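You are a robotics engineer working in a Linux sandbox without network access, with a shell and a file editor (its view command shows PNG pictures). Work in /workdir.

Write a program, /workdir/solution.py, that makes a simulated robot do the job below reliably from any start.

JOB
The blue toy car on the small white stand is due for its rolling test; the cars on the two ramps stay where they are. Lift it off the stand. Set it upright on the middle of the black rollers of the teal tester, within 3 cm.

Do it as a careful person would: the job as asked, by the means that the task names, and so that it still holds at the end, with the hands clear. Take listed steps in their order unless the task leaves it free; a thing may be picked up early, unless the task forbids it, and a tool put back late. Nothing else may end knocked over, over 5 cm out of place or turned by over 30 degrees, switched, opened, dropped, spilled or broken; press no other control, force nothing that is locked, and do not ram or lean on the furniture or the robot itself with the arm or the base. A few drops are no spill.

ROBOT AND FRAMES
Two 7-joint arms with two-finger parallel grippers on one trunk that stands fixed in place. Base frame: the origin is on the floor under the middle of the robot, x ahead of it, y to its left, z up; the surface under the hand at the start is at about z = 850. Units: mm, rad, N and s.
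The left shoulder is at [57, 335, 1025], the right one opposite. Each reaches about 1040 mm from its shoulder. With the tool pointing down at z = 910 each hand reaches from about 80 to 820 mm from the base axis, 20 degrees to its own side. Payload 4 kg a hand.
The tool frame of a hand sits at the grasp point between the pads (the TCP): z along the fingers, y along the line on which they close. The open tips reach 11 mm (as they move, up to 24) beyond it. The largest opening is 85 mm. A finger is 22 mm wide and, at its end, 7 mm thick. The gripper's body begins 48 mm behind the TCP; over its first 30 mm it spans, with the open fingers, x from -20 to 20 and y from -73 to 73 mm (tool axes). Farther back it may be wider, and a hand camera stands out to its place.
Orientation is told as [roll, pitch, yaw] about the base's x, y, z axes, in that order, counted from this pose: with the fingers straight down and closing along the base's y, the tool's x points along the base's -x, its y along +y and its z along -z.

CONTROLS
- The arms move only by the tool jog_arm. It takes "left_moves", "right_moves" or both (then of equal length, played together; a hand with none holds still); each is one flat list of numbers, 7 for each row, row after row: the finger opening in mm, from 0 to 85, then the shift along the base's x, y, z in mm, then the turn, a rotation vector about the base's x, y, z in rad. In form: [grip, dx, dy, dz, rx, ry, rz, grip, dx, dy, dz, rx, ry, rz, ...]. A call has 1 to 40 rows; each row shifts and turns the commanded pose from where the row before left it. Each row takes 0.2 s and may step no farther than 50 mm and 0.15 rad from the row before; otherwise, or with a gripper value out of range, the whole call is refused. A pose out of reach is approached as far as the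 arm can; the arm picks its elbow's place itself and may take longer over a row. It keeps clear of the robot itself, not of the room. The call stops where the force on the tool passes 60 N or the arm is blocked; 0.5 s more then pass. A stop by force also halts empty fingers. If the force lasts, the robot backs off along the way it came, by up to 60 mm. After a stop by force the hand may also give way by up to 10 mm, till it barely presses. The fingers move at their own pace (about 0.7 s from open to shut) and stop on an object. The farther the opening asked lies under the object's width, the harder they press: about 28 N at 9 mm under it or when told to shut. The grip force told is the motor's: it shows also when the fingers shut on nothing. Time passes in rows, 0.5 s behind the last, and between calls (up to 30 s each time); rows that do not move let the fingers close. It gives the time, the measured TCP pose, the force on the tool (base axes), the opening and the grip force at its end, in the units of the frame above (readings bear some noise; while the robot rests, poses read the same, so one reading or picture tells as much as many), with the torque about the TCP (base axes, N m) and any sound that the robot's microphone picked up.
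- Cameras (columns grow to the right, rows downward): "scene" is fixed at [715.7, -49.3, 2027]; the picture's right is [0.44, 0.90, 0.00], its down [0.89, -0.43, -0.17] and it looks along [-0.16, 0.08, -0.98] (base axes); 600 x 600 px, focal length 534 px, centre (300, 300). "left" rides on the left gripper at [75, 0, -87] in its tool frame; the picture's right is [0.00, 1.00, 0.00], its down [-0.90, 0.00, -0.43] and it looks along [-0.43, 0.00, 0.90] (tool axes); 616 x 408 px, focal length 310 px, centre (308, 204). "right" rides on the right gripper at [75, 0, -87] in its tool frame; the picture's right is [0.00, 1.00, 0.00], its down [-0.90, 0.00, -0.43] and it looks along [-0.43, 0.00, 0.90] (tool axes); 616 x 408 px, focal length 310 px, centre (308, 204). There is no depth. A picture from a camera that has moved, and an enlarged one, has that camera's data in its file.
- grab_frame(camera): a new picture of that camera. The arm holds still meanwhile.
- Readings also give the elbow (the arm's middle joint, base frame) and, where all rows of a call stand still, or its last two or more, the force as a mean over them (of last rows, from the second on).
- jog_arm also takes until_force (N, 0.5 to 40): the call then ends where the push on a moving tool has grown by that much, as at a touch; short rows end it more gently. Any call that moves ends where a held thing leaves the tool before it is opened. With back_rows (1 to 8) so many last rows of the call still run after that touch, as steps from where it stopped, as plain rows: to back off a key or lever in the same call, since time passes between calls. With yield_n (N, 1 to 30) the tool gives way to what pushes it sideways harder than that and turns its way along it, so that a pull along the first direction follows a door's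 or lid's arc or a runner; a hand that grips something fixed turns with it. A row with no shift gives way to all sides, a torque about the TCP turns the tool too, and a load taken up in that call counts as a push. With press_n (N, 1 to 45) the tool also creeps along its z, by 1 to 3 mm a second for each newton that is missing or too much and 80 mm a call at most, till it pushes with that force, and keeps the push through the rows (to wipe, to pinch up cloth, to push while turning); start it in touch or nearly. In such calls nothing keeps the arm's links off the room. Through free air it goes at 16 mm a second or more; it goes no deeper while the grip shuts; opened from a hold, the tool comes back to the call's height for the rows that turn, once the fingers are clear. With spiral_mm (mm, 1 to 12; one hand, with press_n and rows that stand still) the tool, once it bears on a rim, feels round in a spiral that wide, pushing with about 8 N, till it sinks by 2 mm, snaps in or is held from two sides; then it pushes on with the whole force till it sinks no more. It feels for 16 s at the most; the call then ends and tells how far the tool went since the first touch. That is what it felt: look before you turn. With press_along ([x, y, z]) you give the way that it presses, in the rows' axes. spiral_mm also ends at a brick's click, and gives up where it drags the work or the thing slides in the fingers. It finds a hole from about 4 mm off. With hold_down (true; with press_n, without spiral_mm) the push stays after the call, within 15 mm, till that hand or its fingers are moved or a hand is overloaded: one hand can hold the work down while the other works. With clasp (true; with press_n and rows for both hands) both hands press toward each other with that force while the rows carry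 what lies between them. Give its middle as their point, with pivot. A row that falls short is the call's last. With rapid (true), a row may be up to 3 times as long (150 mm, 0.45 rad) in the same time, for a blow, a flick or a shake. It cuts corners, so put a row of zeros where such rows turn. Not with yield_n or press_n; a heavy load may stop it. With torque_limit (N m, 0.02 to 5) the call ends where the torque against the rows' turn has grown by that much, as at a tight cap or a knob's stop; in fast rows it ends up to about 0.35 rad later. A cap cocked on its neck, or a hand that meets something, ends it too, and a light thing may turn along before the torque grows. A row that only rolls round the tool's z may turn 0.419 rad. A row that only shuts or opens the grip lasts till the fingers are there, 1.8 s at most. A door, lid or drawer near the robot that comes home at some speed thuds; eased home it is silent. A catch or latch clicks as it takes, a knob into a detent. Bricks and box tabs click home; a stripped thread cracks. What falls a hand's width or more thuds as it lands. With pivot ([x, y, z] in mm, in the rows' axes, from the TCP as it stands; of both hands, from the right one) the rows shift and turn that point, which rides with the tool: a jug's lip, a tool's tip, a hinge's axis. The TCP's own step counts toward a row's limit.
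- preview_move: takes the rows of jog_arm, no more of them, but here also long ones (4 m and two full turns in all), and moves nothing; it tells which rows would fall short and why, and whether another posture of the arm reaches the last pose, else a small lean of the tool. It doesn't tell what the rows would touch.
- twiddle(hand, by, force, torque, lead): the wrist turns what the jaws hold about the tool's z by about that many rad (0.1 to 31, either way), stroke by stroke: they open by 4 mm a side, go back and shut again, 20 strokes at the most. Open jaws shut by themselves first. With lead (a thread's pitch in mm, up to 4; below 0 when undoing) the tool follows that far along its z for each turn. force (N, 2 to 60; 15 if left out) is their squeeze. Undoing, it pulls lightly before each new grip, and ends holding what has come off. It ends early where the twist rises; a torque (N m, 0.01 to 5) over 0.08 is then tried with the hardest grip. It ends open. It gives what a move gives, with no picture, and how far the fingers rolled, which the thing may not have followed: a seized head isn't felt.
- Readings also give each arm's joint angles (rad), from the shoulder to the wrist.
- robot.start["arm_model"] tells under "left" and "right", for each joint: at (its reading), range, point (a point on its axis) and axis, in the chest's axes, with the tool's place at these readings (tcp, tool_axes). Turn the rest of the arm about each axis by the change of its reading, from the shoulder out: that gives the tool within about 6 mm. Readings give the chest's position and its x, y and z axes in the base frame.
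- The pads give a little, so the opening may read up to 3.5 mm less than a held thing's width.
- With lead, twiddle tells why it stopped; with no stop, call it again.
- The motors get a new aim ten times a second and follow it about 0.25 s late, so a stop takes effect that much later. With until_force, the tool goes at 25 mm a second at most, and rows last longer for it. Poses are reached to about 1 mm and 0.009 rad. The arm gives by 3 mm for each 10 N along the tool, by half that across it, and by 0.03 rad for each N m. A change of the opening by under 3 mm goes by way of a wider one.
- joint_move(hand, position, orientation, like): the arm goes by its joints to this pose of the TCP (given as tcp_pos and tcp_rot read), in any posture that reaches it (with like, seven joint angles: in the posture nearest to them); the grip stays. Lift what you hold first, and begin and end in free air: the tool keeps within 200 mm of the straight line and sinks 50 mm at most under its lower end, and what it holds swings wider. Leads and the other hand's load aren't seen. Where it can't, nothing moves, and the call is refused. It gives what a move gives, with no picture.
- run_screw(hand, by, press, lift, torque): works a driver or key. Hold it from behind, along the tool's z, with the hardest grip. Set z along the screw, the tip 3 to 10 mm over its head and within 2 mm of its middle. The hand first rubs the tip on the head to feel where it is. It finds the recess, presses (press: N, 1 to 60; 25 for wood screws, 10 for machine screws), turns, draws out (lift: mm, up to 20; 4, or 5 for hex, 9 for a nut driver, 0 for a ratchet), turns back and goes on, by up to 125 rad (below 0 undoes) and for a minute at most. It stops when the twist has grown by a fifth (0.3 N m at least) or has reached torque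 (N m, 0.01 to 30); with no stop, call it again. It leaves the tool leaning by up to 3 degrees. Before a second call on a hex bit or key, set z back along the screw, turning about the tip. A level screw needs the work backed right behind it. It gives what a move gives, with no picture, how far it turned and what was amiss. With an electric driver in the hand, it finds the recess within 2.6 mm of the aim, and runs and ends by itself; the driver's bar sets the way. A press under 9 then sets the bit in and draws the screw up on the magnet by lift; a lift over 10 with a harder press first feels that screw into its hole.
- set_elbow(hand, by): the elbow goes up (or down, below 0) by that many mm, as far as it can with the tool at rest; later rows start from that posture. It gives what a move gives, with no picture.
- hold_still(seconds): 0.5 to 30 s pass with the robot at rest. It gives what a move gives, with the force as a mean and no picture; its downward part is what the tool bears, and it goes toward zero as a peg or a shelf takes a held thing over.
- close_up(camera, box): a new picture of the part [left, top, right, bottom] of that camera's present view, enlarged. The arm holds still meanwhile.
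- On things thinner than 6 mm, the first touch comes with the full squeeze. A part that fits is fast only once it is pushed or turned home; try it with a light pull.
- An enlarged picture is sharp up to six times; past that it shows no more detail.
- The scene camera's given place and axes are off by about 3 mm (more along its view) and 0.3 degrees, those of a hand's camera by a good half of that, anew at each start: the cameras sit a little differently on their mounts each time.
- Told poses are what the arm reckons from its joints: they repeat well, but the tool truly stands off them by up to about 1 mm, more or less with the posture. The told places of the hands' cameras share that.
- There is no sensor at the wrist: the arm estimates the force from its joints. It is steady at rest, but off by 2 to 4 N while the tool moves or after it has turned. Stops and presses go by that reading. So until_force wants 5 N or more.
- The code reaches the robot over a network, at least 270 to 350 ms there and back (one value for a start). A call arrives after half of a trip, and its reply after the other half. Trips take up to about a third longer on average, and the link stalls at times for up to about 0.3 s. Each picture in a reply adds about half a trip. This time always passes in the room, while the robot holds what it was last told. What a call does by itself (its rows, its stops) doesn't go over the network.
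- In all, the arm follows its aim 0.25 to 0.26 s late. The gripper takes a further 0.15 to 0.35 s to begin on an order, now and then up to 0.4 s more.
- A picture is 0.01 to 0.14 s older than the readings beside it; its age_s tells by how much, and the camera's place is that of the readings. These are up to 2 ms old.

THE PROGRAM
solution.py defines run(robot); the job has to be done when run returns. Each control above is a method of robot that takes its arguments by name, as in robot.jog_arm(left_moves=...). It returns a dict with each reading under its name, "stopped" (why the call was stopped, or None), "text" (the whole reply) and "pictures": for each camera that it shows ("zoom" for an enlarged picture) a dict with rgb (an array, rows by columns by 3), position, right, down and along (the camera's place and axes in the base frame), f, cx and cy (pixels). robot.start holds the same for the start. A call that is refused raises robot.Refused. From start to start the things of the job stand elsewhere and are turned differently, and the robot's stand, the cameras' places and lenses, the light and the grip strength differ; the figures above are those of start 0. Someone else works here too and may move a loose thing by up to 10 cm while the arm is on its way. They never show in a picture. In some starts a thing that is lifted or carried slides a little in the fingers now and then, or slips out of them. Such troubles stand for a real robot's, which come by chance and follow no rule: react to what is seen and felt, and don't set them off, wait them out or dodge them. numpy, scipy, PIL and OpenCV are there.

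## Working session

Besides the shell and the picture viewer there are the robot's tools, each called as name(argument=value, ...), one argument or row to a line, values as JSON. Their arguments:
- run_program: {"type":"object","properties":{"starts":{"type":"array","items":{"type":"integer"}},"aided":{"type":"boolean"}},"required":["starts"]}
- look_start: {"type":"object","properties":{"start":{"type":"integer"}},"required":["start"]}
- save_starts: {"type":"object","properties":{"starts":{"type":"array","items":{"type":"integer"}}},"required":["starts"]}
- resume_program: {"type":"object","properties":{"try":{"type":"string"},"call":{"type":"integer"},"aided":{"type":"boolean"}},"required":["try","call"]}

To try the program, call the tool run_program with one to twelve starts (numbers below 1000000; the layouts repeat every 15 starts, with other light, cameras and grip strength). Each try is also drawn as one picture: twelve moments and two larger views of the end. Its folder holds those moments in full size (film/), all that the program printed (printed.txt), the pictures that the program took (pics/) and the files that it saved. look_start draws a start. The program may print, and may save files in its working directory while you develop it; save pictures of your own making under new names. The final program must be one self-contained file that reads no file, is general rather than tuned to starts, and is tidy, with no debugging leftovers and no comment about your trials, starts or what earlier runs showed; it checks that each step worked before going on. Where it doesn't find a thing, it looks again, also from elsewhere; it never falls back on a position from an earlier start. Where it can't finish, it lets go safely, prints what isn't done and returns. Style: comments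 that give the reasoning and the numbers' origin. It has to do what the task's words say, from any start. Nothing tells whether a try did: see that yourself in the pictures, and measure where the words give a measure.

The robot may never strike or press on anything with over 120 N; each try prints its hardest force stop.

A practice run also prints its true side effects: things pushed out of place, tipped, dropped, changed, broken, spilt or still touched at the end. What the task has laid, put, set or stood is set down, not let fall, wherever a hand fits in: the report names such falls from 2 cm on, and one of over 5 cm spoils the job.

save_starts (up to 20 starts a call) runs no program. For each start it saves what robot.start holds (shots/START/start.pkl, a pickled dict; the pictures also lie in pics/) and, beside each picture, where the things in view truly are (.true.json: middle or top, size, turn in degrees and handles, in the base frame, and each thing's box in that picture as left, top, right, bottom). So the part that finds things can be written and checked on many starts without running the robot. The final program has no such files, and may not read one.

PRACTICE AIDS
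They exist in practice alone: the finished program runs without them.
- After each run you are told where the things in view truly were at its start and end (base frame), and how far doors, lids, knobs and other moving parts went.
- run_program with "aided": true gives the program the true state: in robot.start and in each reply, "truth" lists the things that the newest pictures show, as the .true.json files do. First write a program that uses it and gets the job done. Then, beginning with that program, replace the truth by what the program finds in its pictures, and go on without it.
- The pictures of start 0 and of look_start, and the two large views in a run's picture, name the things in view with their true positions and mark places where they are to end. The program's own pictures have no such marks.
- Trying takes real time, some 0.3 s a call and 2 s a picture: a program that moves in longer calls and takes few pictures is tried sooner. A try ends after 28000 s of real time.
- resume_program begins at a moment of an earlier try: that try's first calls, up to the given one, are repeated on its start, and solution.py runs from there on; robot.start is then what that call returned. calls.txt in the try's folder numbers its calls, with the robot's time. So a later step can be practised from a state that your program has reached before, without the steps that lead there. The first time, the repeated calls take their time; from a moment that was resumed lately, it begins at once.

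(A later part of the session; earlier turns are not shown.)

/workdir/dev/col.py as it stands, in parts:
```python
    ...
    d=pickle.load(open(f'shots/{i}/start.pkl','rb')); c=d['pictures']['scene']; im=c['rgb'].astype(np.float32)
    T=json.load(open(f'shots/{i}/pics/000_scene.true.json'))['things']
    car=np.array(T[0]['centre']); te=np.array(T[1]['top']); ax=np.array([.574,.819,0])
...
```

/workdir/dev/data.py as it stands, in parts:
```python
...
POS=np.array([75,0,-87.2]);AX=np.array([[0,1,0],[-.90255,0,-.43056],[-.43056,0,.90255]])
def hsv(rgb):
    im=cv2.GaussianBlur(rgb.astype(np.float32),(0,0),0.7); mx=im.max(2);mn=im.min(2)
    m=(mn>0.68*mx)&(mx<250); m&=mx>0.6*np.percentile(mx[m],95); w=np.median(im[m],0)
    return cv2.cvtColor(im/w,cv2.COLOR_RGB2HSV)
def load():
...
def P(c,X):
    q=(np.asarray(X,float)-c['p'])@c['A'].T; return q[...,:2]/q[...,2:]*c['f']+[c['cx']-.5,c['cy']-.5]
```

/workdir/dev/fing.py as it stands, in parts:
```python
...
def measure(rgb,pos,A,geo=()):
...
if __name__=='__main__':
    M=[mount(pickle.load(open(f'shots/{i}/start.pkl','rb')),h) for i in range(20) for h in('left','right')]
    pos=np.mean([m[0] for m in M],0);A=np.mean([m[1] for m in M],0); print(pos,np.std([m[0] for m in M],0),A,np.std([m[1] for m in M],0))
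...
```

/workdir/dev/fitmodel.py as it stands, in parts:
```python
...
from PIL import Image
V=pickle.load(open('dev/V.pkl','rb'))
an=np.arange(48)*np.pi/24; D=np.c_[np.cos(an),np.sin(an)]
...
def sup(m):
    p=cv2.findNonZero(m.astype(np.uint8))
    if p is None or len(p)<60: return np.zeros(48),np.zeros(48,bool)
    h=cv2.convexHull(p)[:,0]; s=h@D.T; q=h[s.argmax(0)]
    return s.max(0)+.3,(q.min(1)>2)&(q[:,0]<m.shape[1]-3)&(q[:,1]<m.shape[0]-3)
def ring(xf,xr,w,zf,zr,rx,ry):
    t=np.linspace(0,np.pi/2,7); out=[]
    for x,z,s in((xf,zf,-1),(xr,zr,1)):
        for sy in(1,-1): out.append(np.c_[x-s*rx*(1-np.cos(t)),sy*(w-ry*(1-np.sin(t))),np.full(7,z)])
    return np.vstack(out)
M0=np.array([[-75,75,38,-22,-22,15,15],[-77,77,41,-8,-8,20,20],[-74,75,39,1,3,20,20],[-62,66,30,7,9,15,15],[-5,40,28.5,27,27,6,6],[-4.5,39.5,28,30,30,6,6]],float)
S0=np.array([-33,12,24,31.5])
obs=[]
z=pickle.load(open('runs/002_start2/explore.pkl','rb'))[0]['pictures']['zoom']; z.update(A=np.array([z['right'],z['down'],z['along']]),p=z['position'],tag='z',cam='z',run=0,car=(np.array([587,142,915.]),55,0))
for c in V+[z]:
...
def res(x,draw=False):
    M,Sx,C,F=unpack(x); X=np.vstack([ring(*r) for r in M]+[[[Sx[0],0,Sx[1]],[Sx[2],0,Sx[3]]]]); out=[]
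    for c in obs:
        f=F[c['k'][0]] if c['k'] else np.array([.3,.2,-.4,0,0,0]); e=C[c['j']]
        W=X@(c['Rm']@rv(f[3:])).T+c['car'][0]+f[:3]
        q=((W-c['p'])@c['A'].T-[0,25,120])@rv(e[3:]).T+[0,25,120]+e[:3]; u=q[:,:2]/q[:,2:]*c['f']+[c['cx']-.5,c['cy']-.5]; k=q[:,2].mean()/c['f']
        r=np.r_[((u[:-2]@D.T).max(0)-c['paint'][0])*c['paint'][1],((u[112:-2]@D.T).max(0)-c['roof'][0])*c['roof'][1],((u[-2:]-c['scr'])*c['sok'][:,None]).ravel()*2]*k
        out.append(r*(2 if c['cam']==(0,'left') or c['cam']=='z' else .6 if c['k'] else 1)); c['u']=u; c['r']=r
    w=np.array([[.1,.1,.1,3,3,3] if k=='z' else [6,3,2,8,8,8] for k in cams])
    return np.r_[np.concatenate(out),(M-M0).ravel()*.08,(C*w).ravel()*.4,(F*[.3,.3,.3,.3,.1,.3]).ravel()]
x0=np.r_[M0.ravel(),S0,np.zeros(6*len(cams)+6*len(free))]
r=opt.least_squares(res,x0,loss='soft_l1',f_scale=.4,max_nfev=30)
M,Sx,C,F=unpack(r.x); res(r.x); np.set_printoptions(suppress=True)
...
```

View /workdir/dev/a.png

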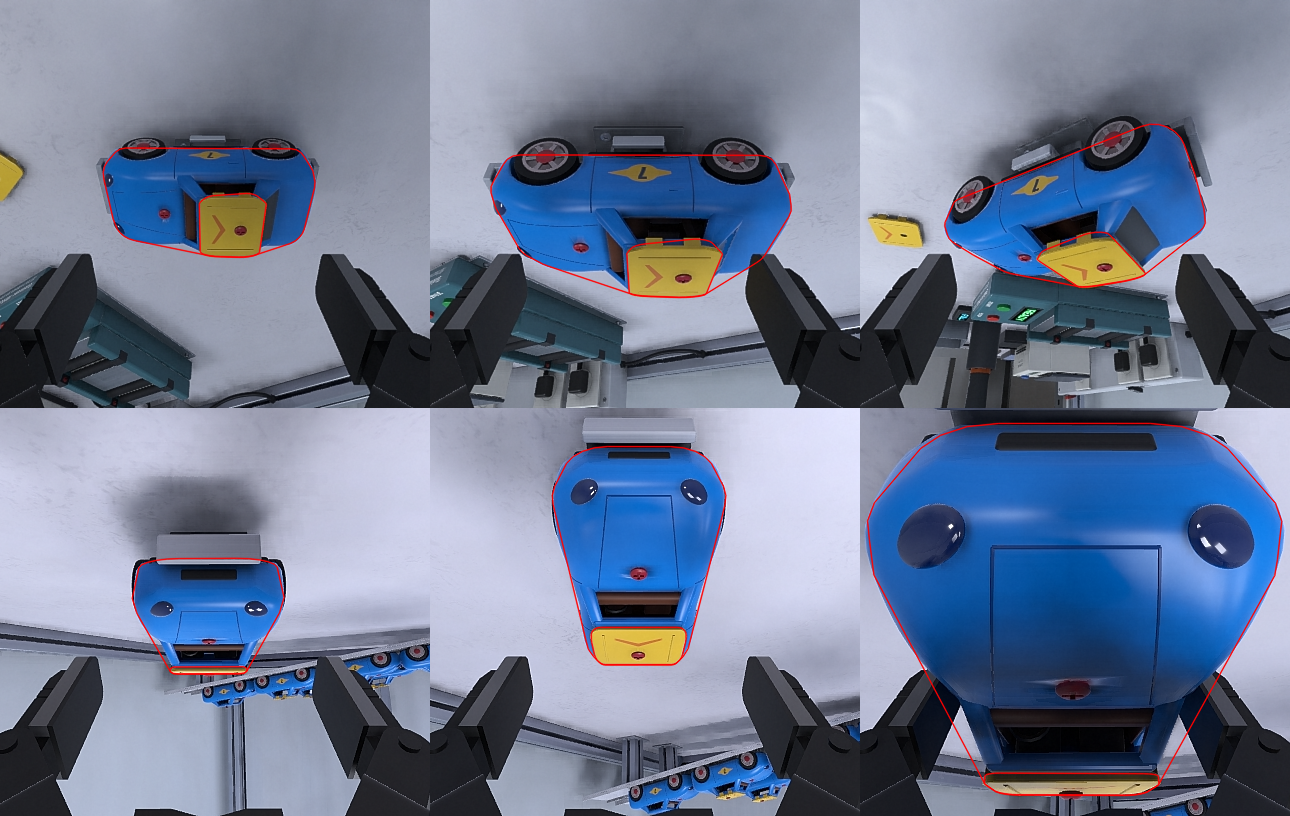

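```bash
cd /workdir; cat > dev/fittester.py <<'EOF'
import sys; sys.path.insert(0,'dev')
from data import *
from PIL import Image
src=open('dev/fitmodel.py').read(); exec(src[src.index('an=np'):src.index('M0=')])
V=pickle.load(open('dev/V.pkl','rb'))
obs=[]
for c in V:
    if c['tag']=='tester': c['T']=[v for v in V if v['run']==c['run'] and v['tag']=='car'][0]['car'][0]+[198,-307,-16]; c['w']=[1,1,1,4,4,4]; obs.append(c)
o=pickle.load(open('runs/002_start2/explore.pkl','rb'))
def prep(c,T,w,d=None):
    c=dict(c); c.update(A=np.array([c['right'],c['down'],c['along']]),p=c['position'],T=np.array(T,float),w=w)
    if d is not None: c['p']=c['p']+c['A'].T@AX@d
    obs.append(c)
prep(o[1]['pictures']['zoom'],[785,-165,899],[.15,.15,.1,3,3,3])
prep(o[-2]['pictures']['right'],[785,-165,899],[1,1,1,4,4,4],np.array([.5,.06,-1.75]))
prep(o[-4]['pictures']['right'],[785,-165,899],[1,1,1,4,4,4],np.array([.5,.06,-1.75]))
for i in(1,3,5,6,8,9,13,14,17):
    d=pickle.load(open(f'shots/{i}/start.pkl','rb')); T=json.load(open(f'shots/{i}/pics/000_scene.true.json'))['things'][1]['top']
    prep(d['pictures']['scene'],T,[.15,.15,.1,3,3,3])
    if i in(1,3,6,9): prep(d['pictures']['right'],T,[1,1,1,4,4,4],measure(d['pictures']['right']['rgb'],POS,AX)[0])
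m0=np.array([-195,95,64,-46,-14,-95,95,64,9.])
def model(m): return np.vstack([ring(m[0],m[1],m[2],z,z,4,4) for z in m[3:5]]+[ring(m[5],m[6],m[7],m[8],m[8],3,3)])
for c in obs:
    c['T']=c['T']+[.4,0,0]
    seed=np.zeros(c['rgb'].shape[:2],np.uint8); cv2.fillConvexPoly(seed,cv2.convexHull(P(c,model(m0)+c['T']).clip(-3000,3000).astype(np.int32)),1); seed=cv2.dilate(seed,np.ones((25,25)))
    H,S,Vv=cv2.split(hsv(c['rgb'])); m=((H>170)&(H<200)&(S>.22)&(Vv>.2)&(seed>0)).astype(np.uint8); m=cv2.morphologyEx(m,cv2.MORPH_OPEN,np.ones((3,3))); c['s']=sup(m); c['m']=m
obs=[c for i,c in enumerate(obs) if i!=7]
def rv(w): return cv2.Rodrigues(np.radians(w))[0]
def res(x):
    X=model(x[:9]); out=[(x[:9]-m0)*.05]
    for c,e in zip(obs,x[9:].reshape(-1,6)):
        q=(X@c['A'].T)@rv(e[3:]).T+(c['T']-c['p'])@c['A'].T+e[:3]; u=q[:,:2]/q[:,2:]*c['f']+[c['cx']-.5,c['cy']-.5]; c['u']=u
        c['r']=((u@D.T).max(0)-c['s'][0])*c['s'][1]; out+=[c['r']*.5,e*c['w']]
    return np.concatenate(out)
r=opt.least_squares(res,np.r_[m0,np.zeros(6*len(obs))],loss='soft_l1',f_scale=.5,max_nfev=30); res(r.x)
print(r.x[:9].round(1),[round(float(np.abs(c['r']).mean()),2) for c in obs]); print(r.x[9:].reshape(-1,6)[:8,:3].round(1))
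ims=[]
for c in (obs[6],obs[7],obs[13]):
    im=c['rgb'].copy(); cv2.drawContours(im,cv2.findContours(c['m'],cv2.RETR_LIST,cv2.CHAIN_APPROX_NONE)[0],-1,(255,255,0),1); cv2.polylines(im,[cv2.convexHull((c['u']*16).astype(np.int32))],True,(255,0,0),1,cv2.LINE_AA,4)
    ims.append(np.pad(im[:,:450],((0,600-im.shape[0]),(0,0),(0,0))))
Image.fromarray(np.hstack(ims)).save('dev/a.png')
# heights from pixel rays
def ray(c,u): return c['A'].T@np.array([(u[0]-c['cx']+.5)/c['f'],(u[1]-c['cy']+.5)/c['f'],1])
def tri(*a):
    A=np.zeros((3,3));b=np.zeros(3)
    for c,u in a:
        d=ray(c,u); d/=np.linalg.norm(d); Q=np.eye(3)-np.outer(d,d); A+=Q; b+=Q@c['p']
    return np.linalg.solve(A,b)
prep(o[-2]['pictures']['right'],[785,-165,899],0,np.array([.5,.06,-1.75]))
print('sensor block far outer top corner',tri((obs[-1],(474,142)),(obs[7],(400,143)))-[785,-165,899],tri((obs[-1],(146,142)),(obs[7],(218,143)))-[785,-165,899])
R=Rot.from_euler('z',55,degrees=True)
print('lip top',R.inv().apply(tri((V[3],(283,148)),(V[4],(281,161)),(V[5],(279,207)),(V[2],(282,121)))-[587.3,142.2,914.6]))
print('wheel bottom',R.inv().apply(tri((V[3],(217,138)),(V[4],(217,147)),(V[5],(214,190)))-[587.3,142.2,914.6]))
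EOF
time python3 dev/fittester.py
```

```text
[-168.6  132.6   66.7  -70.4  -45.2 -113.2  131.3   70.1  -16.3] [2.47, 3.12, 0.97, 2.37, 0.99, 2.42, 0.25, 0.45, 0.74, 0.4, 0.7, 0.57, 0.51, 0.84, 1.12, 0.52, 0.64, 1.03, 0.54, 0.65, 0.54]
[[ -1.6   0.3   1.7]
 [  0.5   1.9  16.4]
 [ -0.3   0.5   0.2]
 [  1.9   0.2   2.5]
 [ -1.8   0.7   0.2]
 [  0.8  -0.    4.5]
 [  2.3 -33.3  23.3]
 [ -0.2   0.4  -0.4]]
sensor block far outer top corner [-47.75344692  67.40600118  17.1117732 ] [-47.12892102 -66.15260108  16.49661104]
lip top [-13.22684313  42.3340131  -24.07831693]
wheel bottom [-48.80765496  41.51897393 -33.19129957]
real	0m11.728s
user	0m13.830s
sys	0m0.312s
```

View /workdir/dev/a.png

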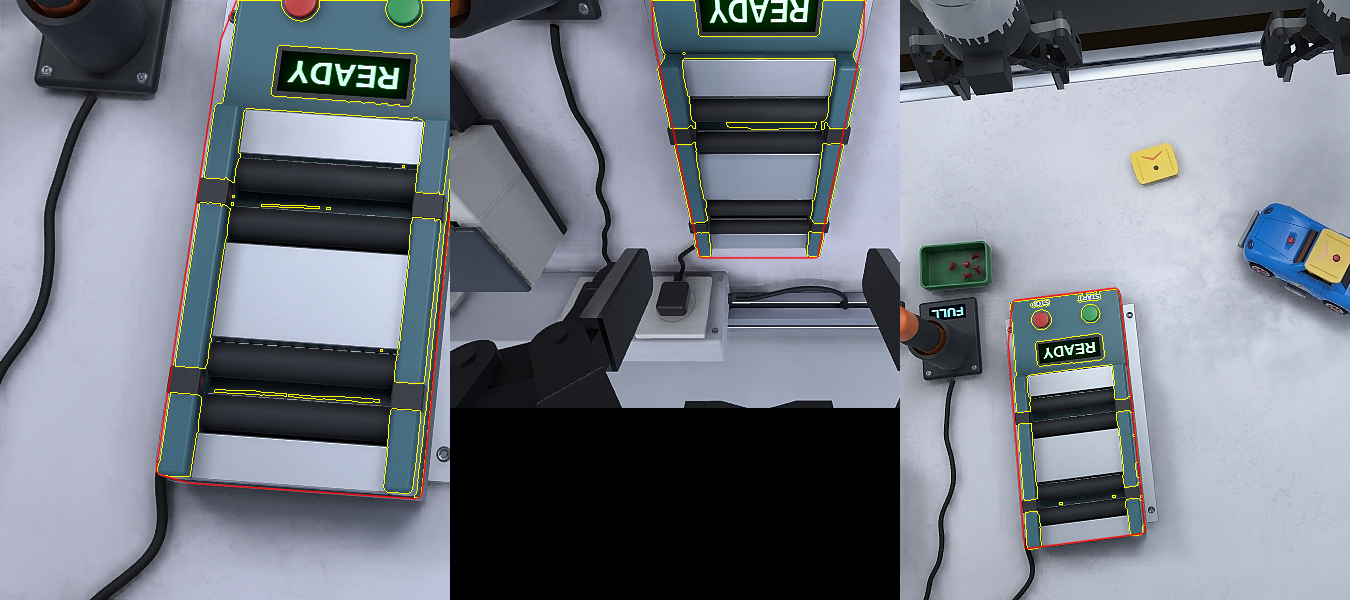

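```bash
cd /workdir; python3 - <<'EOF'
s=open('dev/fitmodel.py').read()
s=s.replace("def ring(","""def gap(u,o,shape):
    s=u@D.T; q=u[s.argmax(0)]
    return (s.max(0)-o[0])*(o[1]&(q.min(1)>2)&(q[:,0]<shape[1]-3)&(q[:,1]<shape[0]-3))
def ring(""")
s=s.replace("((u[:-2]@D.T).max(0)-c['paint'][0])*c['paint'][1],((u[112:-2]@D.T).max(0)-c['roof'][0])*c['roof'][1]","gap(u[:-2],c['paint'],c['rgb'].shape),gap(u[-58:-2],c['roof'],c['rgb'].shape)")
s=s.replace("[-62,66,30,7,9,15,15],[-5,40,28.5,27,27,6,6],[-4.5,39.5,28,30,30,6,6]","[-64,68,31,8,11,15,15],[-4,38,28.5,25,25,8,6],[-5,39.5,28,29.5,29.5,7,6]").replace("[-75,75,38,-22,-22,15,15],[-77,77,41,-8,-8,20,20],[-74,75,39,1,3,20,20]","[-80,81,38,-23,-23,16,22],[-80,81,41,-8,-4,20,20],[-76,78,39,0,5,20,20]")
s=s.replace("r=opt.least_squares(res,x0,loss='soft_l1',f_scale=.4,max_nfev=30)","r=opt.least_squares(res,x0,max_nfev=25)")
s=s.replace("        out.append(r*(","        out.append(r/(1+(r/.6)**2)**.35*(").replace("[6,3,2,8,8,8]","[2,3,4,8,8,8]").replace("(M-M0).ravel()*.08","(M-M0).ravel()*.12")
open('dev/fitmodel.py','w').write(s)
s=open('dev/fittester.py').read()
s=s.replace("((u@D.T).max(0)-c['s'][0])*c['s'][1]","gap(u,c['s'],c['m'].shape)")
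open('dev/fittester.py','w').write(s)
EOF
python3 dev/fittester.py | head -9 & python3 dev/fitmodel.py; wait
```

```text
[-196.8   96.2   66.8  -39.2  -16.4  -94.9   96.3   65.1    8.9] [0.12, 0.1, 0.1, 0.14, 0.15, 0.13, 0.16, 0.12, 0.26, 0.17, 0.41, 0.31, 0.18, 0.19, 0.26, 0.55, 0.31, 0.39, 0.28, 0.28, 0.3]
[[-1.9 -0.1  0. ]
 [ 0.1  0.7 -0. ]
 [-0.4  0.2 -0. ]
 [ 1.6 -0.3  0.1]
 [-2.1  0.7  0. ]
 [ 0.6 -0.6  0.1]
 [ 4.8 -2.2 -0.5]
 [-0.1  0.2  0. ]]
[[-80.6  81.4  38.1 -22.9 -23.2  16.   21.9]
 [-80.8  80.2  39.9  -5.    4.4  15.5  20.4]
 [-77.8  80.8  40.2   0.   -0.2  19.3  18.4]
 [-64.1  59.3  32.2   9.5  18.   13.1  15.1]
 [ -4.8  35.2  28.5  27.8  23.9  12.4   5.9]
 [ -5.6  40.2  27.9  30.3  29.9  10.6   6.2]] [-33.2  12.4  23.8  31.5]
(5, 'right') [-1.6  -0.45  0.42 -0.04 -0.14  0.01]
(6, 'right') [ 0.65 -0.58  0.53  0.05 -0.09  0.01]
(1, 'right') [-0.07 -0.17 -1.26  0.6  -0.06  0.04]
(0, 'left') [ 0.59 -0.34 -0.69 -0.46  0.11  0.2 ]
(4, 'right') [ 1.41 -0.18 -0.21  0.03  0.05  0.28]
(0, 'right') [-0.06 -1.92  0.37 -0.1  -0.02  0.01]
(2, 'right') [-0.35 -0.31  0.17 -0.06 -0.09 -0.03]
z [ 3.56  1.56 -2.59  0.36  0.08  0.14]
(3, 'right') [ 0.58 -0.92 -0.23  0.   -0.19 -0.07]
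[('', 0.45), ('', 0.28), ('', 0.42), ('', 0.39), ('', 0.49), ('', 19.5), ('', 0.48), ('', 0.47), ('', 0.33), ('', 0.6), ('', 0.28), ('', 0.22), ('', 0.17), ('down', 0.34), ('shut', 1.06), ('lift', 2.56), ('over', 0.73), ('set', 0.46), ('open', 0.41), ('up', 0.2), ('up', 0.6), ('car', 0.3), ('hover', 0.27), ('down', 0.51), ('shut', 0.49), ('lift', 0.89), ('over', 1.13), ('set', 0.73), ('up', 0.14), ('end', 0.66)]
```

```bash
cd /workdir; cat > solution.py <<'EOF'
def run(robot):
    for rows in ([85,300,0,-100,0,-.5,0],[85,300,0,-100,0,-.5,0,85,300,0,0,0,0,0,85,-300,0,0,0,0,0],[85,0,0,0,0,0,2.5],[85,300,0,-100,0,-.5,0,85,0,0,-400,0,0,0]):
        r=robot.preview_move(right_moves=rows); print({k:v for k,v in r.items() if k!='truth'})
    r=robot.grab_frame(camera='right'); print(r['text'])
EOF
```

```text
(no output)
```

run_program(
  starts=[4],
  aided=true,
)

```text
start 4: the program ran to its end; ended at 2 s after 5 calls; force stops 0; side effects: none; picture: runs/005_start4/film.png
truly, at the start (base frame, mm): toy car middle [637.0, 192.0, 915.0], turned -35.0 degrees; tester rollers top [835.0, -115.0, 899.0], turned -90.0 degrees; front right wheel middle [579.0, 173.0, 897.0], turned to 0.0 degrees (shut 0.0, open 360.0); bonnet screw middle [618.0, 165.0, 923.0], turned -35.0 degrees; car roof middle [647.0, 206.0, 941.0], turned -35.0 degrees; roof screw middle [651.0, 212.0, 942.0], turned -35.0 degrees; car roof middle [451.0, 14.0, 853.0], turned -80.0 degrees; rear right wheel middle [636.0, 255.0, 897.0], turned to 0.0 degrees (shut 0.0, open 360.0); front left wheel middle [639.0, 131.0, 897.0], turned to 0.0 degrees (shut 0.0, open 360.0); rear left wheel middle [696.0, 213.0, 897.0], turned to 0.0 degrees (shut 0.0, open 360.0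); spare screw middle [580.0, -238.0, 859.0], turned -55.0 degrees; spare screw middle [589.0, -225.0, 858.0], turned -70.0 degrees; parts tray middle [582.0, -250.0, 862.0], turned -92.0 degrees; spare screw middle [580.0, -256.0, 858.0], turned -130.0 degrees; spare screw middle [594.0, -238.0, 858.0], turned 15.0 degrees; cordless screwdriver middle [685.0, -265.0, 975.0], turned -90.0 degrees
truly, at the end (base frame, mm): toy car middle [637.0, 192.0, 915.0], turned -35.0 degrees; tester rollers top [835.0, -115.0, 899.0], turned -90.0 degrees; front right wheel middle [579.0, 173.0, 897.0], turned to 0.0 degrees (shut 0.0, open 360.0); bonnet screw middle [618.0, 165.0, 923.0], turned -35.0 degrees; car roof middle [647.0, 206.0, 941.0], turned -35.0 degrees; roof screw middle [651.0, 212.0, 942.0], turned -35.0 degrees; car roof middle [451.0, 14.0, 853.0], turned -80.0 degrees; rear right wheel middle [636.0, 255.0, 897.0], turned to 0.0 degrees (shut 0.0, open 360.0); front left wheel middle [639.0, 131.0, 897.0], turned to 0.0 degrees (shut 0.0, open 360.0); rear left wheel middle [696.0, 213.0, 897.0], turned to 0.0 degrees (shut 0.0, open 360.0); spare screw middle [580.0, -238.0, 859.0], turned -55.0 degrees; spare screw middle [589.0, -225.0, 858.0], turned -70.0 degrees; parts tray middle [582.0, -250.0, 862.0], turned -92.0 degrees; spare screw middle [580.0, -256.0, 858.0], turned -130.0 degrees; spare screw middle [594.0, -238.0, 858.0], turned 15.0 degrees; cordless screwdriver middle [685.0, -265.0, 975.0], turned -90.0 degrees
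truly, parts that move: front right wheel turns from 0 (shut) to 360 (open) degrees: 0 at the start, 0 to 0 on the way, 0 at the end; rear right wheel turns from 0 (shut) to 360 (open) degrees: 0 at the start, 0 to 0 on the way, 0 at the end; front left wheel turns from 0 (shut) to 360 (open) degrees: 0 at the start, 0 to 0 on the way, 0 at the end; rear left wheel turns from 0 (shut) to 360 (open) degrees: 0 at the start, 0 to 0 on the way, 0 at the end
{'stopped': None, 'text': 'every row is in reach', 'every row is in reach': '', 'pictures': {}}
{'stopped': None, 'text': 'right hand would fall short: row 2, 3 (row 2: joint 4 at its end (1 is at the shoulder); short by 107.0 mm and 0.0 rad; another posture of the arm reaches the last pose)', 'right hand would fall short': 'row 2, 3 (row 2: joint 4 at its end (1 is at the shoulder); short by 107.0 mm and 0.0 rad; another posture of the arm reaches the last pose)', 'pictures': {}}
{'stopped': None, 'text': 'right hand would fall short: row 1 (row 1: joint 6, 7 at its end (1 is at the shoulder); short by 1.0 mm and 1.03 rad; another posture of the arm reaches the last pose)', 'right hand would fall short': 'row 1 (row 1: joint 6, 7 at its end (1 is at the shoulder); short by 1.0 mm and 1.03 rad; another posture of the arm reaches the last pose)', 'pictures': {}}
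{'stopped': None, 'text': 'every row is in reach', 'every row is in reach': '', 'pictures': {}}
taken
```

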